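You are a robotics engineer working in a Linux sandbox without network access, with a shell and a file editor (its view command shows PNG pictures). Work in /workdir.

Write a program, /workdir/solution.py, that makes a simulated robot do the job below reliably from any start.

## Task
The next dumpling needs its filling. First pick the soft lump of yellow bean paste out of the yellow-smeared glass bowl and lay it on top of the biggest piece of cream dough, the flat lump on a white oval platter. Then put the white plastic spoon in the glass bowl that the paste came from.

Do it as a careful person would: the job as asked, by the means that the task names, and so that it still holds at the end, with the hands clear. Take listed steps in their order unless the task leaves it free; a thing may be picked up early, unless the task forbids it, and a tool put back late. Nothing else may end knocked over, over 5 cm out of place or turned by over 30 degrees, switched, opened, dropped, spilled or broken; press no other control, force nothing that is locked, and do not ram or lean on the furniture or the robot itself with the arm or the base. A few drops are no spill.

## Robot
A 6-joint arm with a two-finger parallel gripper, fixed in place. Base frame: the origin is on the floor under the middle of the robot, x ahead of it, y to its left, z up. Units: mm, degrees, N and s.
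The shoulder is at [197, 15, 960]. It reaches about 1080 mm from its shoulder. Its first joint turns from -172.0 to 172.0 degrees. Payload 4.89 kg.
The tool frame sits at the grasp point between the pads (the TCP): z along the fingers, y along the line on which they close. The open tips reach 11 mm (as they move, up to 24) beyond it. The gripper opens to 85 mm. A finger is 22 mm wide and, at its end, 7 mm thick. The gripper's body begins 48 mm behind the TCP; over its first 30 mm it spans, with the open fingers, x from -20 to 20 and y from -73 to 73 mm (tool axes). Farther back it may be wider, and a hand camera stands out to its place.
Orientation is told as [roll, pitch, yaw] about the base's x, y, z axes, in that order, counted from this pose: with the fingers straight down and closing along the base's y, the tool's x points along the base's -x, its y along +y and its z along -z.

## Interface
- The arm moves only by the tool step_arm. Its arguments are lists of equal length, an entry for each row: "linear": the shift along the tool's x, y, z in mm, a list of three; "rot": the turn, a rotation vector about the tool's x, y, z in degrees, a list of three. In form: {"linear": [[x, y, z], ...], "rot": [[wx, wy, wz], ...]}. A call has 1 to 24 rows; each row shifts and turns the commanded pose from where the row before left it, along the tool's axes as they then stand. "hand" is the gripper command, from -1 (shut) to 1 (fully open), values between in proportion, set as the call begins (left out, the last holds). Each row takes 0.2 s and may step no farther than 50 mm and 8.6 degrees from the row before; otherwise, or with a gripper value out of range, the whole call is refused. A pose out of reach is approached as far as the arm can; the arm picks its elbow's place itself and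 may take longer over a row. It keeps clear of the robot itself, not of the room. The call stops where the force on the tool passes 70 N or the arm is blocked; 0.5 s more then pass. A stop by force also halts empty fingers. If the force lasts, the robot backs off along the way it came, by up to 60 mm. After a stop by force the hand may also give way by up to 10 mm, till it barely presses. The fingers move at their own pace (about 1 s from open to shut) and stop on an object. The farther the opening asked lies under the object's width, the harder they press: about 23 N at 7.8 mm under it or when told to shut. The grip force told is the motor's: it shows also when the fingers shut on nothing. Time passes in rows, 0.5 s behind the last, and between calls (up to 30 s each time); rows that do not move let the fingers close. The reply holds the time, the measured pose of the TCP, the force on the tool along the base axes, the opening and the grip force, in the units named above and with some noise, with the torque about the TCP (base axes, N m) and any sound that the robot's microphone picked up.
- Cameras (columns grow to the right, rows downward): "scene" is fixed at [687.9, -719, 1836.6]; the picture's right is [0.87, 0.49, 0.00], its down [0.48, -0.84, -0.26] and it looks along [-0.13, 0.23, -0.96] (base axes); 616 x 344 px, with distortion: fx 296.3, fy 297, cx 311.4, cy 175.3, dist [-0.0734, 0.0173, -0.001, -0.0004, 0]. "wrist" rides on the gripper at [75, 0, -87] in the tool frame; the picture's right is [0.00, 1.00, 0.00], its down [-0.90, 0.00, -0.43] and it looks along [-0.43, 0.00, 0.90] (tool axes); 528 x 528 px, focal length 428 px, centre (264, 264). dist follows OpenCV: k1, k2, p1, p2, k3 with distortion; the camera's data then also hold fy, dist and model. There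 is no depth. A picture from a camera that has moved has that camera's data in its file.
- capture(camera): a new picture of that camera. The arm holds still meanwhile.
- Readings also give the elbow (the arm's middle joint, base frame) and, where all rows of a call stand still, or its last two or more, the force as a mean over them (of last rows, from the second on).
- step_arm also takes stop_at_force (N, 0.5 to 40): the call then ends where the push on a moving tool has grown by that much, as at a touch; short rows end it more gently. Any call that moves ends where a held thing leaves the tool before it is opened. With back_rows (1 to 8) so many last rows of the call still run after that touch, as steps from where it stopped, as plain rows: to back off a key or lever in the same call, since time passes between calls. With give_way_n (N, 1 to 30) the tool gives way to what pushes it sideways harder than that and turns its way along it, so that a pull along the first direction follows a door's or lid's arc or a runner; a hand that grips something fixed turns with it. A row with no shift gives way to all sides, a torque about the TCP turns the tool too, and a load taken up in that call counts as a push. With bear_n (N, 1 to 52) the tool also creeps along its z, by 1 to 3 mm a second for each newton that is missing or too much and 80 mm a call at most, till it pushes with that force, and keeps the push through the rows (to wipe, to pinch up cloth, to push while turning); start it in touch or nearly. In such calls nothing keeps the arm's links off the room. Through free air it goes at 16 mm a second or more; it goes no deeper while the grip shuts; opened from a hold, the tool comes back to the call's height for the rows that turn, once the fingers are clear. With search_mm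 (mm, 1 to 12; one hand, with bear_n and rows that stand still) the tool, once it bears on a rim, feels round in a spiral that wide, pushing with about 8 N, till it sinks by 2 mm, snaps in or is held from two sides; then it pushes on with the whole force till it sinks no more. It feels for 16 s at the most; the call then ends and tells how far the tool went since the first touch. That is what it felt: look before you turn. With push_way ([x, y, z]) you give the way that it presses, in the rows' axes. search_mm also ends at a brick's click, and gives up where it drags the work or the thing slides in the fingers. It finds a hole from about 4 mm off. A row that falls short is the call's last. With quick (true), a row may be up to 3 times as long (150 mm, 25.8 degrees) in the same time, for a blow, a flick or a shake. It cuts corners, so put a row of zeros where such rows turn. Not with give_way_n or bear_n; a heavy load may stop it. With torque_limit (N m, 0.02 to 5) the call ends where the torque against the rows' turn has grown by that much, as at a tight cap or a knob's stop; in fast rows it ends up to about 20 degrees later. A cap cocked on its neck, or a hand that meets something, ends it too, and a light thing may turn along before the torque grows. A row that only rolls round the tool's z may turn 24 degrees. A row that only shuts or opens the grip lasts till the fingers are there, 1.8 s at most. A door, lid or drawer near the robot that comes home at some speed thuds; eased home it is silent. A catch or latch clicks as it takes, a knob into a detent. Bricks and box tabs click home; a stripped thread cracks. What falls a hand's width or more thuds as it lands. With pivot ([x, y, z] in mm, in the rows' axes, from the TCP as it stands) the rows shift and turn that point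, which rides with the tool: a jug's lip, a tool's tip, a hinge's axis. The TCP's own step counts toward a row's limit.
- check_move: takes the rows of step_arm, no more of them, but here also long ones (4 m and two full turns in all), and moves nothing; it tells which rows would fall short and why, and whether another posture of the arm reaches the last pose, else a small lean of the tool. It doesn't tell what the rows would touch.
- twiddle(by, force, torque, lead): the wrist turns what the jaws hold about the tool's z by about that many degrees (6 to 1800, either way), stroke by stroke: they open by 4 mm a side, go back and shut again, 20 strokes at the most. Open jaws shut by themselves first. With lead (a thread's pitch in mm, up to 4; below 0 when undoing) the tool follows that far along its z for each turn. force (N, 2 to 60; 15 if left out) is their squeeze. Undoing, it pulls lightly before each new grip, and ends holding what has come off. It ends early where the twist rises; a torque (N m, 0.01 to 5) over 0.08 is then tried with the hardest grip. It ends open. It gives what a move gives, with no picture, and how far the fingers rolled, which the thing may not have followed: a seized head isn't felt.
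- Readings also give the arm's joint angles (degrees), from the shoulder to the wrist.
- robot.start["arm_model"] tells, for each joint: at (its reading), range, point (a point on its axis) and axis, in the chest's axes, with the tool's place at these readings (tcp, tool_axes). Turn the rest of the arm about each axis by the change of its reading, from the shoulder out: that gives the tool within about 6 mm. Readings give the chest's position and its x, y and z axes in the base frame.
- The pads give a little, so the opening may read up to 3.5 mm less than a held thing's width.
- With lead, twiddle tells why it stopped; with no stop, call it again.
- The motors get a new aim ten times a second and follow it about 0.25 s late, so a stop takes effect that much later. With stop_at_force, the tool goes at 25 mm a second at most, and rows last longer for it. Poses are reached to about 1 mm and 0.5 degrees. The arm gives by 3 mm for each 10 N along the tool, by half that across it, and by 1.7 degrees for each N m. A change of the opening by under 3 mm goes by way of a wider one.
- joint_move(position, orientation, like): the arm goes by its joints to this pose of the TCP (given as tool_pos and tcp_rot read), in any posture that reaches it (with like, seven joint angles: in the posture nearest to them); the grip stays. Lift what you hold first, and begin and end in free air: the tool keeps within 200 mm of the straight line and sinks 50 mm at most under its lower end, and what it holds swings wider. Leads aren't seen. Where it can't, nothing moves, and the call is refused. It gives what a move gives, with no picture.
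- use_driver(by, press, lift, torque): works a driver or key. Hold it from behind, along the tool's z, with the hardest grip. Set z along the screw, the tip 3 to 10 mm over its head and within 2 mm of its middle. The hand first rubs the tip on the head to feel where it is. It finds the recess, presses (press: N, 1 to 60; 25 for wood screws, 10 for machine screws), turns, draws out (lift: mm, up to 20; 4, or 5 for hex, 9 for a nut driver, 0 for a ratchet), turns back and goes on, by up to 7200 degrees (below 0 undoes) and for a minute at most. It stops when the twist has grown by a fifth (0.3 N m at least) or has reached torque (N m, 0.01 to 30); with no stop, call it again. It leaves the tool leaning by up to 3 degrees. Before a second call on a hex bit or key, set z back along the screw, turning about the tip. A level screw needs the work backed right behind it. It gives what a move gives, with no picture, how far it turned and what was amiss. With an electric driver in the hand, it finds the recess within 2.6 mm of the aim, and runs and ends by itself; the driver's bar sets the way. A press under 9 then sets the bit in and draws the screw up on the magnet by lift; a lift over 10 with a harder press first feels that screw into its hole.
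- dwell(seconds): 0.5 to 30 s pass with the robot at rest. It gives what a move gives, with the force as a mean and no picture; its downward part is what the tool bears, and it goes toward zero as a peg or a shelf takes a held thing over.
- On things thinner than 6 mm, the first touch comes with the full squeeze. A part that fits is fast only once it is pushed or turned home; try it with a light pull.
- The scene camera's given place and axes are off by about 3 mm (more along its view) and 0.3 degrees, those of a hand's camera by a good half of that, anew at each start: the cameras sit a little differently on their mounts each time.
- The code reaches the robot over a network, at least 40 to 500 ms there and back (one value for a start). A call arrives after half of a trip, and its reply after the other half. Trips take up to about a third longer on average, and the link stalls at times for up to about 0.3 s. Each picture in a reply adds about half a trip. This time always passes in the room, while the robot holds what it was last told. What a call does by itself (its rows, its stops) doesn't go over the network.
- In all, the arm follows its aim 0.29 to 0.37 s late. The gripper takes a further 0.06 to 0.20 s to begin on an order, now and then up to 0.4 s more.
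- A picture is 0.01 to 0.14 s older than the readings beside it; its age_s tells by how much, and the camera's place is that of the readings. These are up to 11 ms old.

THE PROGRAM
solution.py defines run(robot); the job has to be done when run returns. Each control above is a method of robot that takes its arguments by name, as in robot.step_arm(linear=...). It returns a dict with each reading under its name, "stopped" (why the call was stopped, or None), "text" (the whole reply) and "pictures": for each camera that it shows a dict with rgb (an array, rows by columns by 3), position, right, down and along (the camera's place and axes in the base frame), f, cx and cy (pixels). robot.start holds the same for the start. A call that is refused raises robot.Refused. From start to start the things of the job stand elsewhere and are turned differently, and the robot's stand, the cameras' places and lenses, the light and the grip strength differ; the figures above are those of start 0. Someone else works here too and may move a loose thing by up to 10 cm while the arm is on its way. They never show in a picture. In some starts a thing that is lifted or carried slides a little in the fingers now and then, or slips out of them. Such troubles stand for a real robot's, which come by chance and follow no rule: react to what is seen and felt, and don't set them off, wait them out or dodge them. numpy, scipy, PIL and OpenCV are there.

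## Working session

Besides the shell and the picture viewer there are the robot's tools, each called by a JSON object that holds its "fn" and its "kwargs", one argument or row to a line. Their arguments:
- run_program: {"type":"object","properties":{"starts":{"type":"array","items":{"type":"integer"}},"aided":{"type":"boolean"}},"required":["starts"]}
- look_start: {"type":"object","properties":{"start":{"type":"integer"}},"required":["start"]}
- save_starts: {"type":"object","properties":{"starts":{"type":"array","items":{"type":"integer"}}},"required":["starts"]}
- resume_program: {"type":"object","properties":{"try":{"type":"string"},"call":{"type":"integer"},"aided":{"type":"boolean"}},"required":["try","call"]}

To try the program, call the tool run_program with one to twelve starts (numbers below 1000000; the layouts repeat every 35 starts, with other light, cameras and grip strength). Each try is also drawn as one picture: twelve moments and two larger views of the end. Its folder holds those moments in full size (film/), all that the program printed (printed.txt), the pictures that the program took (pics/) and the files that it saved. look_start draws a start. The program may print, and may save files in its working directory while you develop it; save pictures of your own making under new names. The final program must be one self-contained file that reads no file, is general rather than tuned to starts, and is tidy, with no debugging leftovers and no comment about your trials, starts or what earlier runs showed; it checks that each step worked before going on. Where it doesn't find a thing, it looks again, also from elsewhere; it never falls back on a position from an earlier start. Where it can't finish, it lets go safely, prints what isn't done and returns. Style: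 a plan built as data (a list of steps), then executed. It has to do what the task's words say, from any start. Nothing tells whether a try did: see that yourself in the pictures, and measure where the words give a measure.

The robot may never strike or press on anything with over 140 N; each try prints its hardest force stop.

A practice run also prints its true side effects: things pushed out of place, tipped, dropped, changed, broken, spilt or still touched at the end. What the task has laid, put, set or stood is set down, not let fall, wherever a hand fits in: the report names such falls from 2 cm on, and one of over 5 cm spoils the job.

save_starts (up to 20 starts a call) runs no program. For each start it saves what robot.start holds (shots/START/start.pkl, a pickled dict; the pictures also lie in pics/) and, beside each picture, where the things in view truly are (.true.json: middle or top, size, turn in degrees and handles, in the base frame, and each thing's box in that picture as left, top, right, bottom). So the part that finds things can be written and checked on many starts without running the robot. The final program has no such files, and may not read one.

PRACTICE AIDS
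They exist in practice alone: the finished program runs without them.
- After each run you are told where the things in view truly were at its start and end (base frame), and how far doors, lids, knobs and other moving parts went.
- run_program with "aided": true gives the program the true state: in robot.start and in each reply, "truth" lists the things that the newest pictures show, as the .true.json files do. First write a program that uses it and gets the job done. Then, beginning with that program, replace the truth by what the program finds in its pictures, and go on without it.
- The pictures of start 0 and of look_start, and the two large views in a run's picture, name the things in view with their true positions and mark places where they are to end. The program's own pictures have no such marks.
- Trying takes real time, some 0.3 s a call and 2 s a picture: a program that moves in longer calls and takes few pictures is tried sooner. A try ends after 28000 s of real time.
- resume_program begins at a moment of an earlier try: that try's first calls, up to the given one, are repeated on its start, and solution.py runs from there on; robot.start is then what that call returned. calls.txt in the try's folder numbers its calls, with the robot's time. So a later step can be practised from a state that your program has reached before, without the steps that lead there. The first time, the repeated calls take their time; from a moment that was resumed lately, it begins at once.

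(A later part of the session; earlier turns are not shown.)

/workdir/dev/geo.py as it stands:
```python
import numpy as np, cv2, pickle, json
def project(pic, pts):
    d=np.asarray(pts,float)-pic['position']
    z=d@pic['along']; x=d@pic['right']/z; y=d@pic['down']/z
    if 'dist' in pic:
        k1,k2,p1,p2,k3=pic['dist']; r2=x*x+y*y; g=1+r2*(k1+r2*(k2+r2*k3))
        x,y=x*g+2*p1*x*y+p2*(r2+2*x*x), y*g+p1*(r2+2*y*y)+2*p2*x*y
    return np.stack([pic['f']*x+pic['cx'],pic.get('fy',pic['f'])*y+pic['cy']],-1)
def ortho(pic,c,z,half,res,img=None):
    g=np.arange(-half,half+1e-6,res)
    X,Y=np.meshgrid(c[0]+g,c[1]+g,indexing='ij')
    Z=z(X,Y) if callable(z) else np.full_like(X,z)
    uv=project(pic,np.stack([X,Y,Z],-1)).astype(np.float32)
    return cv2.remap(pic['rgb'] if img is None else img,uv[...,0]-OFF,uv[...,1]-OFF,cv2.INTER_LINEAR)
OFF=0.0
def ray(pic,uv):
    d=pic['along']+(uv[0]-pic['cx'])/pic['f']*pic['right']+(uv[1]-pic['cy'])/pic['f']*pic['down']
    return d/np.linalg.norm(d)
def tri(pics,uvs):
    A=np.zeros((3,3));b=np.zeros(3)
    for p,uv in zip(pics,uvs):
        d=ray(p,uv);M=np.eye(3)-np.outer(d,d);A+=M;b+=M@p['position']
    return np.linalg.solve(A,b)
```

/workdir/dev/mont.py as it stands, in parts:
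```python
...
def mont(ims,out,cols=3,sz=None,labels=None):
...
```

View /workdir/pics/a.png

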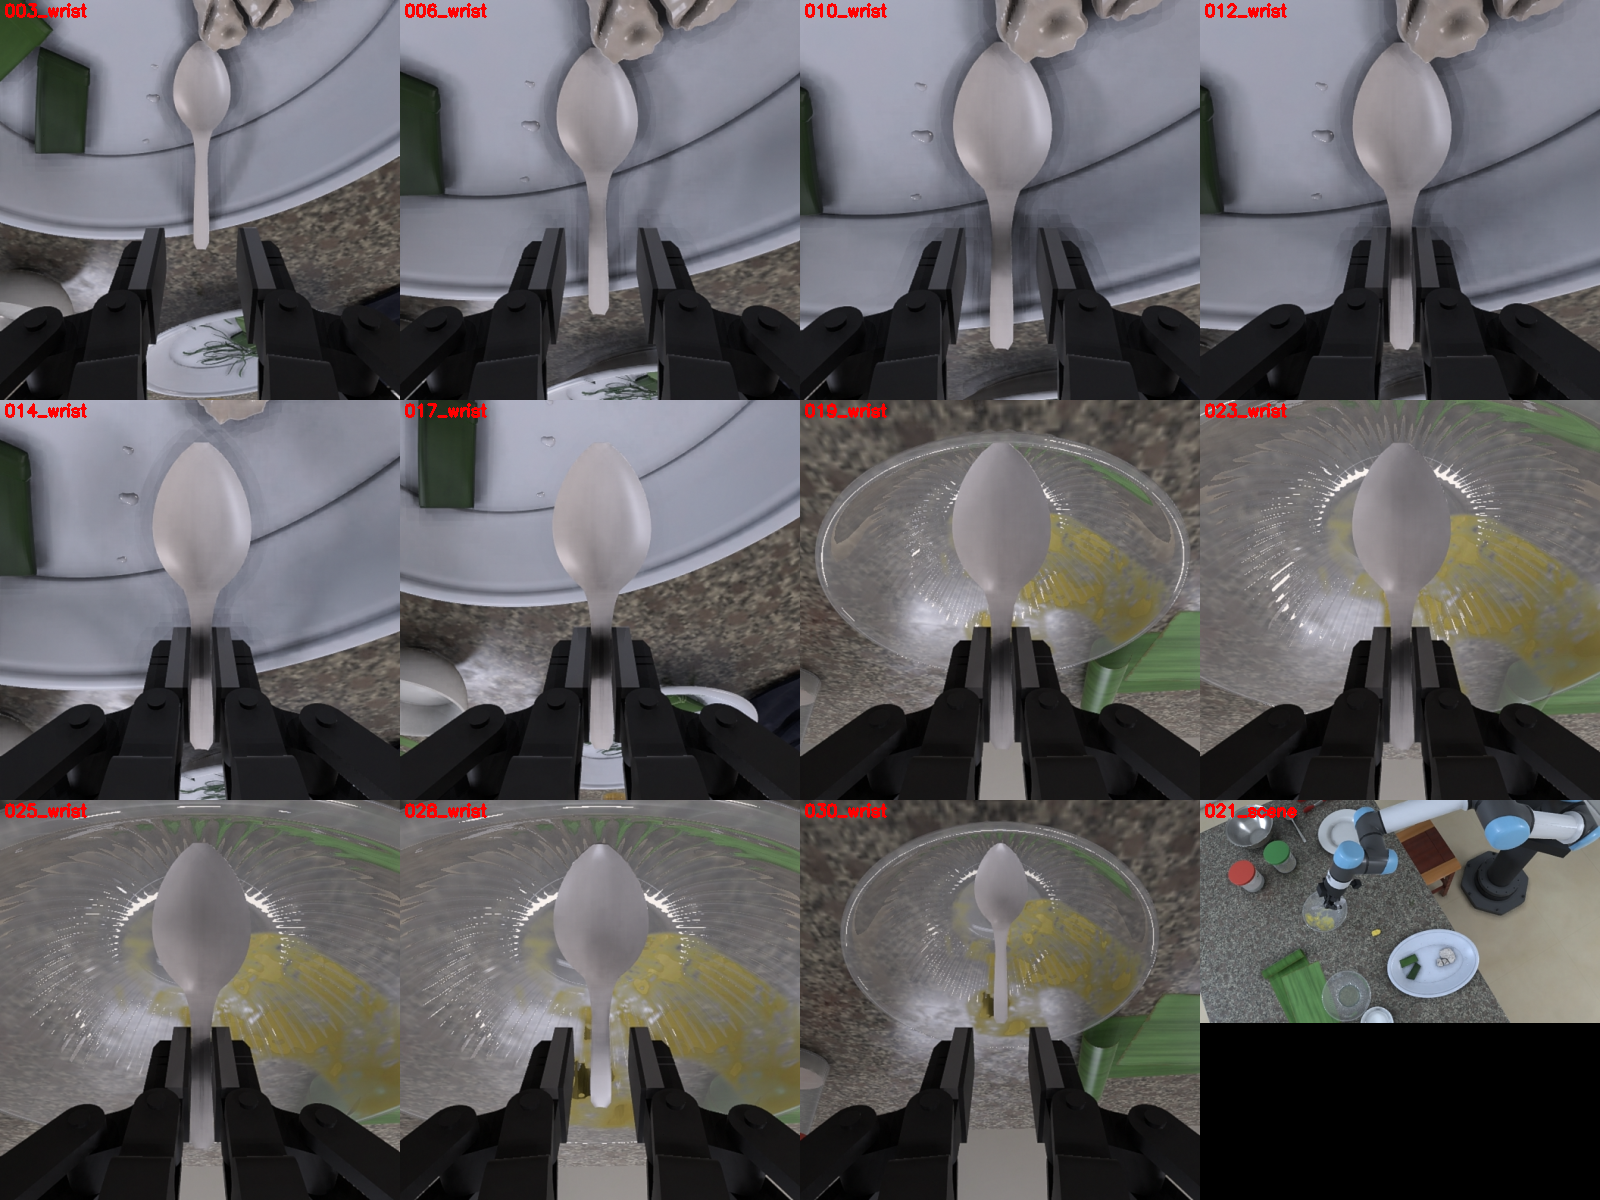

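{"fn": "save_starts", "kwargs": {
  "starts": [35,36,37,38,39,40,41,42,43,44,45,46,47,48,49,50,51,52,53,54]
}}

```text
shots/35: start.pkl, pics/000_scene.true.json, pics/000_wrist.true.json
shots/36: start.pkl, pics/000_scene.true.json, pics/000_wrist.true.json
shots/37: start.pkl, pics/000_scene.true.json, pics/000_wrist.true.json
shots/38: start.pkl, pics/000_scene.true.json, pics/000_wrist.true.json
shots/39: start.pkl, pics/000_scene.true.json, pics/000_wrist.true.json
shots/40: start.pkl, pics/000_scene.true.json, pics/000_wrist.true.json
shots/41: start.pkl, pics/000_scene.true.json, pics/000_wrist.true.json
shots/42: start.pkl, pics/000_scene.true.json, pics/000_wrist.true.json
shots/43: start.pkl, pics/000_scene.true.json, pics/000_wrist.true.json
shots/44: start.pkl, pics/000_scene.true.json, pics/000_wrist.true.json
shots/45: start.pkl, pics/000_scene.true.json, pics/000_wrist.true.json
shots/46: start.pkl, pics/000_scene.true.json, pics/000_wrist.true.json
shots/47: start.pkl, pics/000_scene.true.json, pics/000_wrist.true.json
shots/48: start.pkl, pics/000_scene.true.json, pics/000_wrist.true.json
shots/49: start.pkl, pics/000_scene.true.json, pics/000_wrist.true.json
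shots/50: start.pkl, pics/000_scene.true.json, pics/000_wrist.true.json
shots/51: start.pkl, pics/000_scene.true.json, pics/000_wrist.true.json
shots/52: start.pkl, pics/000_scene.true.json, pics/000_wrist.true.json
shots/53: start.pkl, pics/000_scene.true.json, pics/000_wrist.true.json
shots/54: start.pkl, pics/000_scene.true.json, pics/000_wrist.true.json
```

{"fn": "save_starts", "kwargs": {
  "starts": [55,56,57,58,59,60,61,62,63,64,65,66,67,68,69,70,71,72,73,74]
}}

```text
shots/55: start.pkl, pics/000_scene.true.json, pics/000_wrist.true.json
shots/56: start.pkl, pics/000_scene.true.json, pics/000_wrist.true.json
shots/57: start.pkl, pics/000_scene.true.json, pics/000_wrist.true.json
shots/58: start.pkl, pics/000_scene.true.json, pics/000_wrist.true.json
shots/59: start.pkl, pics/000_scene.true.json, pics/000_wrist.true.json
shots/60: start.pkl, pics/000_scene.true.json, pics/000_wrist.true.json
shots/61: start.pkl, pics/000_scene.true.json, pics/000_wrist.true.json
shots/62: start.pkl, pics/000_scene.true.json, pics/000_wrist.true.json
shots/63: start.pkl, pics/000_scene.true.json, pics/000_wrist.true.json
shots/64: start.pkl, pics/000_scene.true.json, pics/000_wrist.true.json
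shots/65: start.pkl, pics/000_scene.true.json, pics/000_wrist.true.json
shots/66: start.pkl, pics/000_scene.true.json, pics/000_wrist.true.json
shots/67: start.pkl, pics/000_scene.true.json, pics/000_wrist.true.json
shots/68: start.pkl, pics/000_scene.true.json, pics/000_wrist.true.json
shots/69: start.pkl, pics/000_scene.true.json, pics/000_wrist.true.json
shots/70: start.pkl, pics/000_scene.true.json, pics/000_wrist.true.json
shots/71: start.pkl, pics/000_scene.true.json, pics/000_wrist.true.json
shots/72: start.pkl, pics/000_scene.true.json, pics/000_wrist.true.json
shots/73: start.pkl, pics/000_scene.true.json, pics/000_wrist.true.json
shots/74: start.pkl, pics/000_scene.true.json, pics/000_wrist.true.json
```

{"fn": "save_starts", "kwargs": {
  "starts": [75,76,77,78,79,80,81,82,83,84,85,86,87,88,89,90,91,92,93,94]
}}

```text
shots/75: start.pkl, pics/000_scene.true.json, pics/000_wrist.true.json
shots/76: start.pkl, pics/000_scene.true.json, pics/000_wrist.true.json
shots/77: start.pkl, pics/000_scene.true.json, pics/000_wrist.true.json
shots/78: start.pkl, pics/000_scene.true.json, pics/000_wrist.true.json
shots/79: start.pkl, pics/000_scene.true.json, pics/000_wrist.true.json
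shots/80: start.pkl, pics/000_scene.true.json, pics/000_wrist.true.json
shots/81: start.pkl, pics/000_scene.true.json, pics/000_wrist.true.json
shots/82: start.pkl, pics/000_scene.true.json, pics/000_wrist.true.json
shots/83: start.pkl, pics/000_scene.true.json, pics/000_wrist.true.json
shots/84: start.pkl, pics/000_scene.true.json, pics/000_wrist.true.json
shots/85: start.pkl, pics/000_scene.true.json, pics/000_wrist.true.json
shots/86: start.pkl, pics/000_scene.true.json, pics/000_wrist.true.json
shots/87: start.pkl, pics/000_scene.true.json, pics/000_wrist.true.json
shots/88: start.pkl, pics/000_scene.true.json, pics/000_wrist.true.json
shots/89: start.pkl, pics/000_scene.true.json, pics/000_wrist.true.json
shots/90: start.pkl, pics/000_scene.true.json, pics/000_wrist.true.json
shots/91: start.pkl, pics/000_scene.true.json, pics/000_wrist.true.json
shots/92: start.pkl, pics/000_scene.true.json, pics/000_wrist.true.json
shots/93: start.pkl, pics/000_scene.true.json, pics/000_wrist.true.json
shots/94: start.pkl, pics/000_scene.true.json, pics/000_wrist.true.json
```

{"fn": "save_starts", "kwargs": {
  "starts": [95,96,97,98,99,100,101,102,103,104,105,106,107,108,109,110,111,112,113,114]
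}}

```text
shots/95: start.pkl, pics/000_scene.true.json, pics/000_wrist.true.json
shots/96: start.pkl, pics/000_scene.true.json, pics/000_wrist.true.json
shots/97: start.pkl, pics/000_scene.true.json, pics/000_wrist.true.json
shots/98: start.pkl, pics/000_scene.true.json, pics/000_wrist.true.json
shots/99: start.pkl, pics/000_scene.true.json, pics/000_wrist.true.json
shots/100: start.pkl, pics/000_scene.true.json, pics/000_wrist.true.json
shots/101: start.pkl, pics/000_scene.true.json, pics/000_wrist.true.json
shots/102: start.pkl, pics/000_scene.true.json, pics/000_wrist.true.json
shots/103: start.pkl, pics/000_scene.true.json, pics/000_wrist.true.json
shots/104: start.pkl, pics/000_scene.true.json, pics/000_wrist.true.json
shots/105: start.pkl, pics/000_scene.true.json, pics/000_wrist.true.json
shots/106: start.pkl, pics/000_scene.true.json, pics/000_wrist.true.json
shots/107: start.pkl, pics/000_scene.true.json, pics/000_wrist.true.json
shots/108: start.pkl, pics/000_scene.true.json, pics/000_wrist.true.json
shots/109: start.pkl, pics/000_scene.true.json, pics/000_wrist.true.json
shots/110: start.pkl, pics/000_scene.true.json, pics/000_wrist.true.json
shots/111: start.pkl, pics/000_scene.true.json, pics/000_wrist.true.json
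shots/112: start.pkl, pics/000_scene.true.json, pics/000_wrist.true.json
shots/113: start.pkl, pics/000_scene.true.json, pics/000_wrist.true.json
shots/114: start.pkl, pics/000_scene.true.json, pics/000_wrist.true.json
```

```bash
cd /workdir && cat > dev/data.py <<'E'
import pickle,json,os,numpy as np
def starts(): return sorted(int(s) for s in os.listdir('/workdir/shots'))
def load(s):
    d=pickle.load(open(f'/workdir/shots/{s}/start.pkl','rb'));T={}
    for c in ('scene','wrist'):
        for t in json.load(open(f'/workdir/shots/{s}/pics/000_{c}.true.json'))['things']: T.setdefault(t['name'],t)
    g=lambda n:np.array(T[n]['centre'])
    return d,dict(P=g('bean paste lump'),B=g('glass paste bowl'),D=g('dough lump'),S=g('plastic spoon'),L=g('dough lump')+[45.5,-45.7,8])
E
python3 - <<'E'
import sys,numpy as np,cv2
sys.path.insert(0,'/workdir/dev')
from geo import *; from data import *; from mont import mont
ims=[];lab=[]
for s in starts()[35:115:2]:
    d,T=load(s);p=d['pictures']['scene']
    o=ortho(p,T['P']+[0,50,0],815,340,2.5)
    ims.append(o[:,:,::-1].copy());lab.append(s)
mont(ims,'/workdir/pics/a.png',8,240,lab)
for s in (0,35,70,105): d,T=load(s); print(s,T,d['pictures']['scene']['position'],d['pictures']['scene']['f'],d['pictures']['wrist']['f'],d['tool_pos'])
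E
```

```text
0 {'P': array([ 671., -560.,  805.]), 'B': array([ 624., -753.,  832.]), 'D': array([ 677., -277.,  810.]), 'S': array([ 788., -298.,  823.]), 'L': array([ 722.5, -322.7,  818. ])} [ 687.9 -719.  1836.6] 296.3 427.7 [237.9, -407.7, 1060.4]
35 {'P': array([ 671., -560.,  805.]), 'B': array([ 624., -753.,  832.]), 'D': array([ 677., -277.,  810.]), 'S': array([ 788., -298.,  823.]), 'L': array([ 722.5, -322.7,  818. ])} [ 573.3 -648.8 1857.6] 272.7 427.7 [265.5, -418.2, 1068.0]
70 {'P': array([ 671., -560.,  805.]), 'B': array([ 625., -753.,  832.]), 'D': array([ 677., -277.,  810.]), 'S': array([ 788., -298.,  823.]), 'L': array([ 722.5, -322.7,  818. ])} [ 752.  -577.1 1859. ] 407.3 427.7 [343.0, -302.6, 1050.0]
105 {'P': array([ 671., -560.,  805.]), 'B': array([ 625., -753.,  832.]), 'D': array([ 677., -277.,  810.]), 'S': array([ 788., -298.,  823.]), 'L': array([ 722.5, -322.7,  818. ])} [ 930.8 -355.2 1812.4] 436.1 427.7 [327.3, -361.1, 1050.4]
```

View /workdir/pics/a.png

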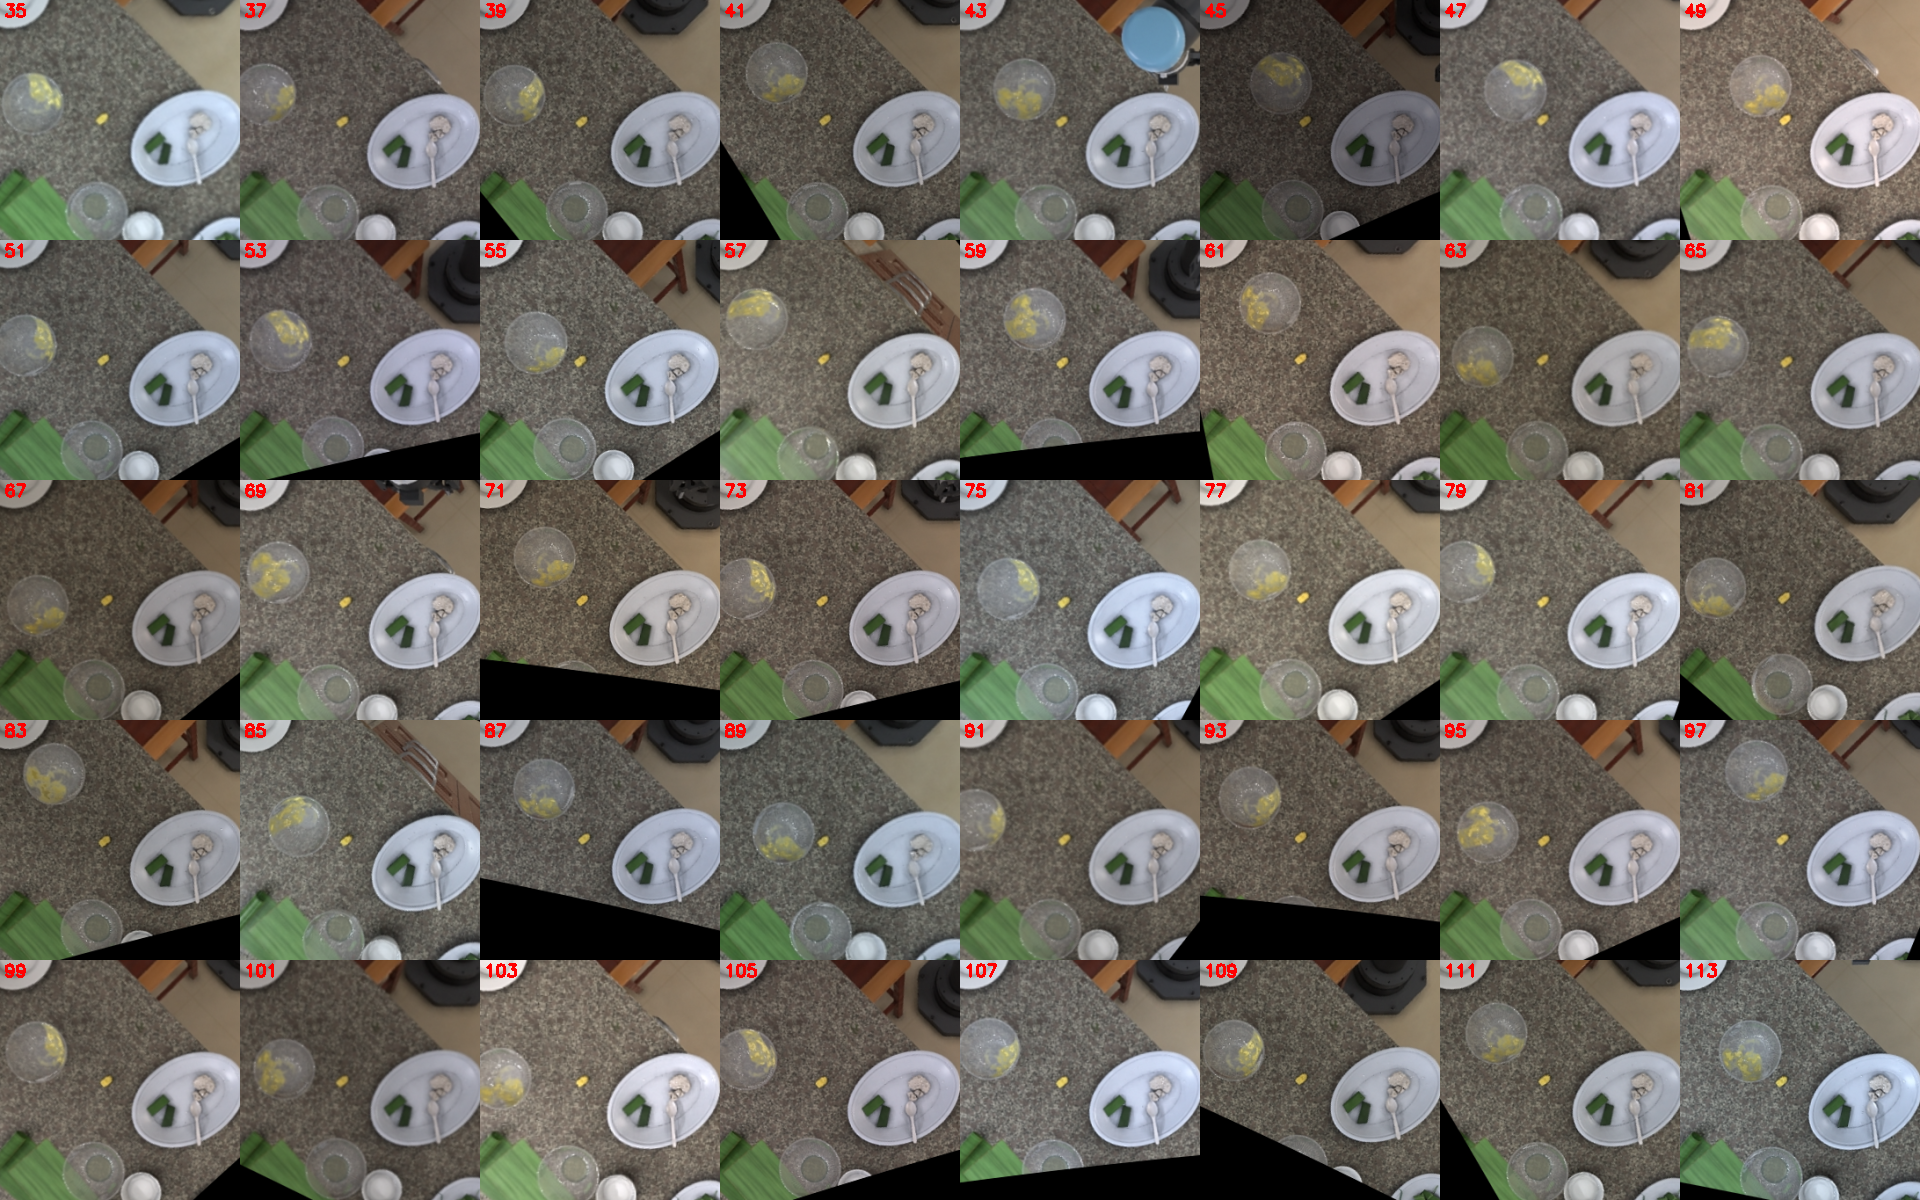

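```bash
cd /workdir && cat > dev/aided.py <<'E'
import numpy as np, cv2, pickle
from scipy.spatial.transform import Rotation
FLIP = np.diag([-1.0, 1.0, -1.0]); UP=np.array([0,0,1.0])
def axes_of(rpy): return Rotation.from_euler("xyz", rpy, degrees=True).as_matrix() @ FLIP
def unit(h): return np.array([np.cos(np.radians(h)), np.sin(np.radians(h)), 0.0])
def wrap(a): return (a+180)%360-180
def azim(p): return np.degrees(np.arctan2(p[1],p[0]-60))
def reachable(p, rpy, limit=803):
    R=axes_of(rpy); z=R[:,2]; W=p-242*z-[60,0,960]
    q1=np.arctan2(W[1],W[0])-np.arcsin(133/np.hypot(*W[:2])); n=np.array([-np.sin(q1),np.cos(q1),0])
    a5=np.cross(z,n); a5/=np.linalg.norm(a5)
    q6=np.degrees(np.arctan2(np.cross(-a5,R[:,0])@z,-a5@R[:,0]))
    return np.linalg.norm(W-100*a5-133*n)<limit and abs(q6)<150
def tip(w): return 11+0.945*(np.sqrt(57.15**2-(w/2-4.9)**2)-43.0)
def hand_points(w):
    t=tip(w); P=[]
    prof=[(w/2+7.5,t,11),(w/2+8,t-14,11),(w/2+14,t-32,13),(w/2+24,t-46,19),(58+w*0.18,-62,19),(58+w*.18,-72,19)]
    for (y0,z0,x0),(y1,z1,x1) in zip(prof,prof[1:]):
        for a in np.linspace(0,1,5):
            y,z,x=y0+a*(y1-y0),z0+a*(z1-z0),x0+a*(x1-x0)
            for sx in(-1,0,1):
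                for yy in np.linspace(min(w/2,y),y,3):
                    P+= [(sx*x,yy,z),(sx*x,-yy,z)]
    for z in np.arange(-60,-160,-8):
        for a in np.arange(0,360,15): P.append(unit(a)*39+[0,0,z])
    for lo,hi in (((-56,-21,-118),(-30,21,-74)),((60,-15,-116),(91,15,-80))):
        P+=list(np.stack(np.meshgrid(*[np.linspace(l,h,5) for l,h in zip(lo,hi)]),-1).reshape(-1,3))
    return np.array(P,float)
WALL=np.array([(0,3),(29,3),(39,6.5),(49,11),(58,17.5),(66,28.5),(72.5,40),(83,63)],float)
WALLP=np.concatenate([np.linspace(a,b,8) for a,b in zip(WALL,WALL[1:])])
def bowl_gap(pts,B,z0):
    q=np.stack([np.hypot(*(pts[:,:2]-B[:2]).T),pts[:,2]-z0],1)
    q=q[(q[:,0]<130)&(q[:,1]<110)]
    return np.linalg.norm(q[:,None]-WALLP,axis=2).min() if len(q) else 45
class Arm:
    def __init__(s, robot):
        s.r=robot; s.last=robot.start; s.log=[]; s.sync(); s.seen={}; s.note(robot.start,'start')
    def note(s,r,tag):
        T=r['truth']
        for t in T:
            n=t['name']
            if n in('bean paste lump','dough lump','plastic spoon','glass paste bowl') or (n=='oval platter' and t['centre'][0]<930):
                if n in s.seen and np.linalg.norm(np.subtract(t['centre'],s.seen[n]['centre']))>4: print('   CHANGE',tag,n,s.seen[n]['centre'],'->',t['centre'],t.get('yaw'),t.get('tilt'),'tcp',s.last['tool_pos'])
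                s.seen[n]=t
    def sync(s):
        s.p=np.array(s.last['tool_pos'],float); s.rpy=np.array(s.last['tcp_rot'],float); a=azim(s.p); s.rpy[2]=a+wrap(s.rpy[2]-a)
    def go(s,p,rpy=None,step=40,**kw):
        p=np.asarray(p,float); rpy=s.rpy.copy() if rpy is None else np.array(rpy,float); a=azim(p); rpy[2]=a+wrap(rpy[2]-a)
        n=max(1,int(np.ceil(max(np.linalg.norm(p-s.p)/step,np.linalg.norm(rpy-s.rpy)/8))))
        ps=np.linspace(s.p,p,n+1); Rs=[axes_of(x) for x in np.linspace(s.rpy,rpy,n+1)]
        lin=[(Rs[k].T@(ps[k+1]-ps[k])).tolist() for k in range(n)]+[[0,0,0]]*2
        rot=[Rotation.from_matrix(Rs[k].T@Rs[k+1]).as_rotvec(degrees=True).tolist() for k in range(n)]+[[0,0,0]]*2
        for k in range(0,len(lin),24):
            s.last=s.r.step_arm(linear=lin[k:k+24],rot=rot[k:k+24],**kw)
            if s.last['stopped']: break
        s.p,s.rpy=p,rpy
        err=np.linalg.norm(p-s.last['tool_pos'])
        if s.last['stopped'] or err>4: s.sync()
        print('go',np.round(p,1),np.round(rpy),'->',s.last['tool_pos'],'w',s.last['grip_width'],s.last['grip_force'],'t',s.last['time_s'],(s.last['stopped'] or '')[:110], [l for l in s.last['text'].split('\n') if 'sound' in l])
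        return s.last['stopped']
    def hand(s,mm):
        s.last=s.r.step_arm(linear=[[0,0,0]],rot=[[0,0,0]],hand=float(np.clip(mm/42.5-1,-1,1)))
        print('hand',round(mm,1),s.last['grip_width'],s.last['grip_force'],s.last['stopped'])
    def cap(s,tag,cam='wrist'):
        r=s.r.capture(camera=cam); s.note(r,tag)
        s.log.append(dict(tag=tag,pic=r['pictures'][cam],truth=dict(s.seen),width=s.last['grip_width'],p=s.last['tool_pos'],rpy=s.last['tcp_rot']))
    def c(s,n): return np.array(s.seen[n]['centre'],float)
    def view(s,T,dist,side=0,row=230,heading=None,tilt0=-5):
        h=azim(T) if heading is None else heading
        for tilt in range(tilt0,45,3):
            rpy=[0,-tilt,h]; R=axes_of(rpy)
            d=np.array([-0.43,0,0.903])+(row-264)/428*np.array([-0.903,0,-0.43]); d/=np.linalg.norm(d)
            p=T-R@(d*dist+[75,side,-87])
            if reachable(p,rpy): break
        return s.go(p,rpy)
PA,DO,SP,BO='bean paste lump','dough lump','plastic spoon','glass paste bowl'
def paste(a):
    a.view(a.c(PA),290,side=30); a.cap('P1'); a.view(a.c(PA),290,side=-30); a.cap('P2')
    for it in range(3):
        P=a.c(PA); B=a.c(BO); C=np.array(a.seen[PA]['corners'])[:,:2]-P[:2]
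        e=np.linalg.svd(C)[2][0]; ax=np.degrees(np.arctan2(e[1],e[0]))
        best=None
        for off in range(-180,180,10):
            h=ax+off; mis=abs(wrap(2*off))/2
            wid=np.hypot(20*np.cos(np.radians(mis)),34*np.sin(np.radians(mis))); op=wid+12; H=hand_points(op)
            for tilt in range(-30,31,5):
                rpy=[0,-tilt,h]; R=axes_of(rpy)
                p=P-R[:,2]*(tip(wid-4)-3); p[2]+=801.5-(p[2]+R[2,2]*tip(wid-4)-11*abs(R[2,0]))
                if not(reachable(p,rpy) and reachable(p-R[:,2]*60,rpy)): continue
                cost=mis*0.4+abs(tilt)*1.0+abs(wrap(h-azim(P)))*0.03
                if best and cost>best[0]: continue
                g=min(bowl_gap((H-[0,0,b])@R.T+p,B,800) for b in(0,15,30,50))
                cost+=8*max(0,12-g)
                if best is None or cost<best[0]: best=(cost,p,rpy,wid,op,g,mis)
        _,p,rpy,wid,op,g,mis=best; z=axes_of(rpy)[:,2]; print('PLAN',rpy,'mis',mis,'gap',g)
        a.hand(op); a.go(p-z*60,rpy); a.cap('P3')
        if np.linalg.norm(a.c(PA)-P)<4: break
    a.go(p-z*12,step=5,stop_at_force=3); a.go(p+[0,0,-5],step=2,stop_at_force=2.5); a.go(a.p+[0,0,2],step=2); a.cap('P4')
    lowz=a.p[2]; a.hand(wid*0.8); a.cap('P5')
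    a.go(a.p-z*55,step=12); a.cap('Pheld')
    off=a.c(PA)-a.p
    D=a.c(DO); R=axes_of(rpy)
    q=np.array([D[0],D[1],lowz+70])+R[:,0]*[1,1,0]*-25
    a.go(q,step=25); a.cap('D1'); a.go(q+R[:,1]*30+[0,0,15],step=25); a.cap('D2')
    D=a.c(DO); off=a.c(PA)-a.p
    a.go([D[0]-off[0],D[1]-off[1],lowz+40],step=15); a.cap('D3')
    a.go([D[0]-off[0],D[1]-off[1],lowz+17],step=3,stop_at_force=1.5); a.cap('D4')
    a.hand(wid+5); a.go(a.p-z*70,step=12); a.cap('Dlaid')
def spoon(a):
    a.hand(28)
    a.view(a.c(SP),280,side=35); a.cap('S1'); a.view(a.c(SP),280,side=-35); a.cap('S2')
    for it in range(3):
        S=a.c(SP); s=a.seen[SP]; h=s['yaw']+180; u=unit(h)*np.cos(np.radians(s['tilt']))+UP*np.sin(np.radians(s['tilt']))
        B=a.c(BO); hb=azim(B)
        for tb in range(14,40,2):
            rb=[0,-tb,hb]; zb=axes_of(rb)[:,2]; Gb=B+unit(hb)*18+[0,0,2]
            if reachable(Gb-zb*19,rb) and reachable(Gb-zb*19+[0,0,65],rb,810): break
        rpy=[0,-min(tb,26),h]; z=axes_of(rpy)[:,2]; G=S+u*8+[0,0,2]
        a.go(G-z*80,rpy); a.cap('S3')
        if np.linalg.norm(a.c(SP)-S)<4: break
    a.go(G-z*12,step=4,stop_at_force=2.5); a.go(a.p-z*2,step=2); a.cap('S4')
    a.hand(0); a.go(a.p+u*3+[0,0,15],step=6); a.go(a.p+[0,0,60],step=20); a.cap('Sheld'); a.cap('scene2','scene')
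    a.view(a.c(BO),260,side=-50,row=220,tilt0=12); a.cap('B1')
    a.view(a.c(BO),240,side=0,row=220,tilt0=12); a.cap('B2')
    B=a.c(BO); Gb=B+unit(hb)*17+[0,0,2]
    a.go(Gb-zb*19+[0,0,65],rb,step=25); a.cap('B3')
    a.go(Gb-zb*19+[0,0,-5],step=4,stop_at_force=1.5); a.cap('B4')
    a.hand(22); a.go(a.p-zb*80,step=15); a.cap('B5')
    a.view(a.c(BO),270); a.cap('B6')
def run(robot):
    a=Arm(robot)
    try:
        paste(a); spoon(a)
        a.view(a.c(DO),300); a.cap('End'); a.cap('scene3','scene')
    finally: pickle.dump(a.log,open('log.pkl','wb'))
E
cp dev/aided.py solution.py
```

```text
(no output)
```

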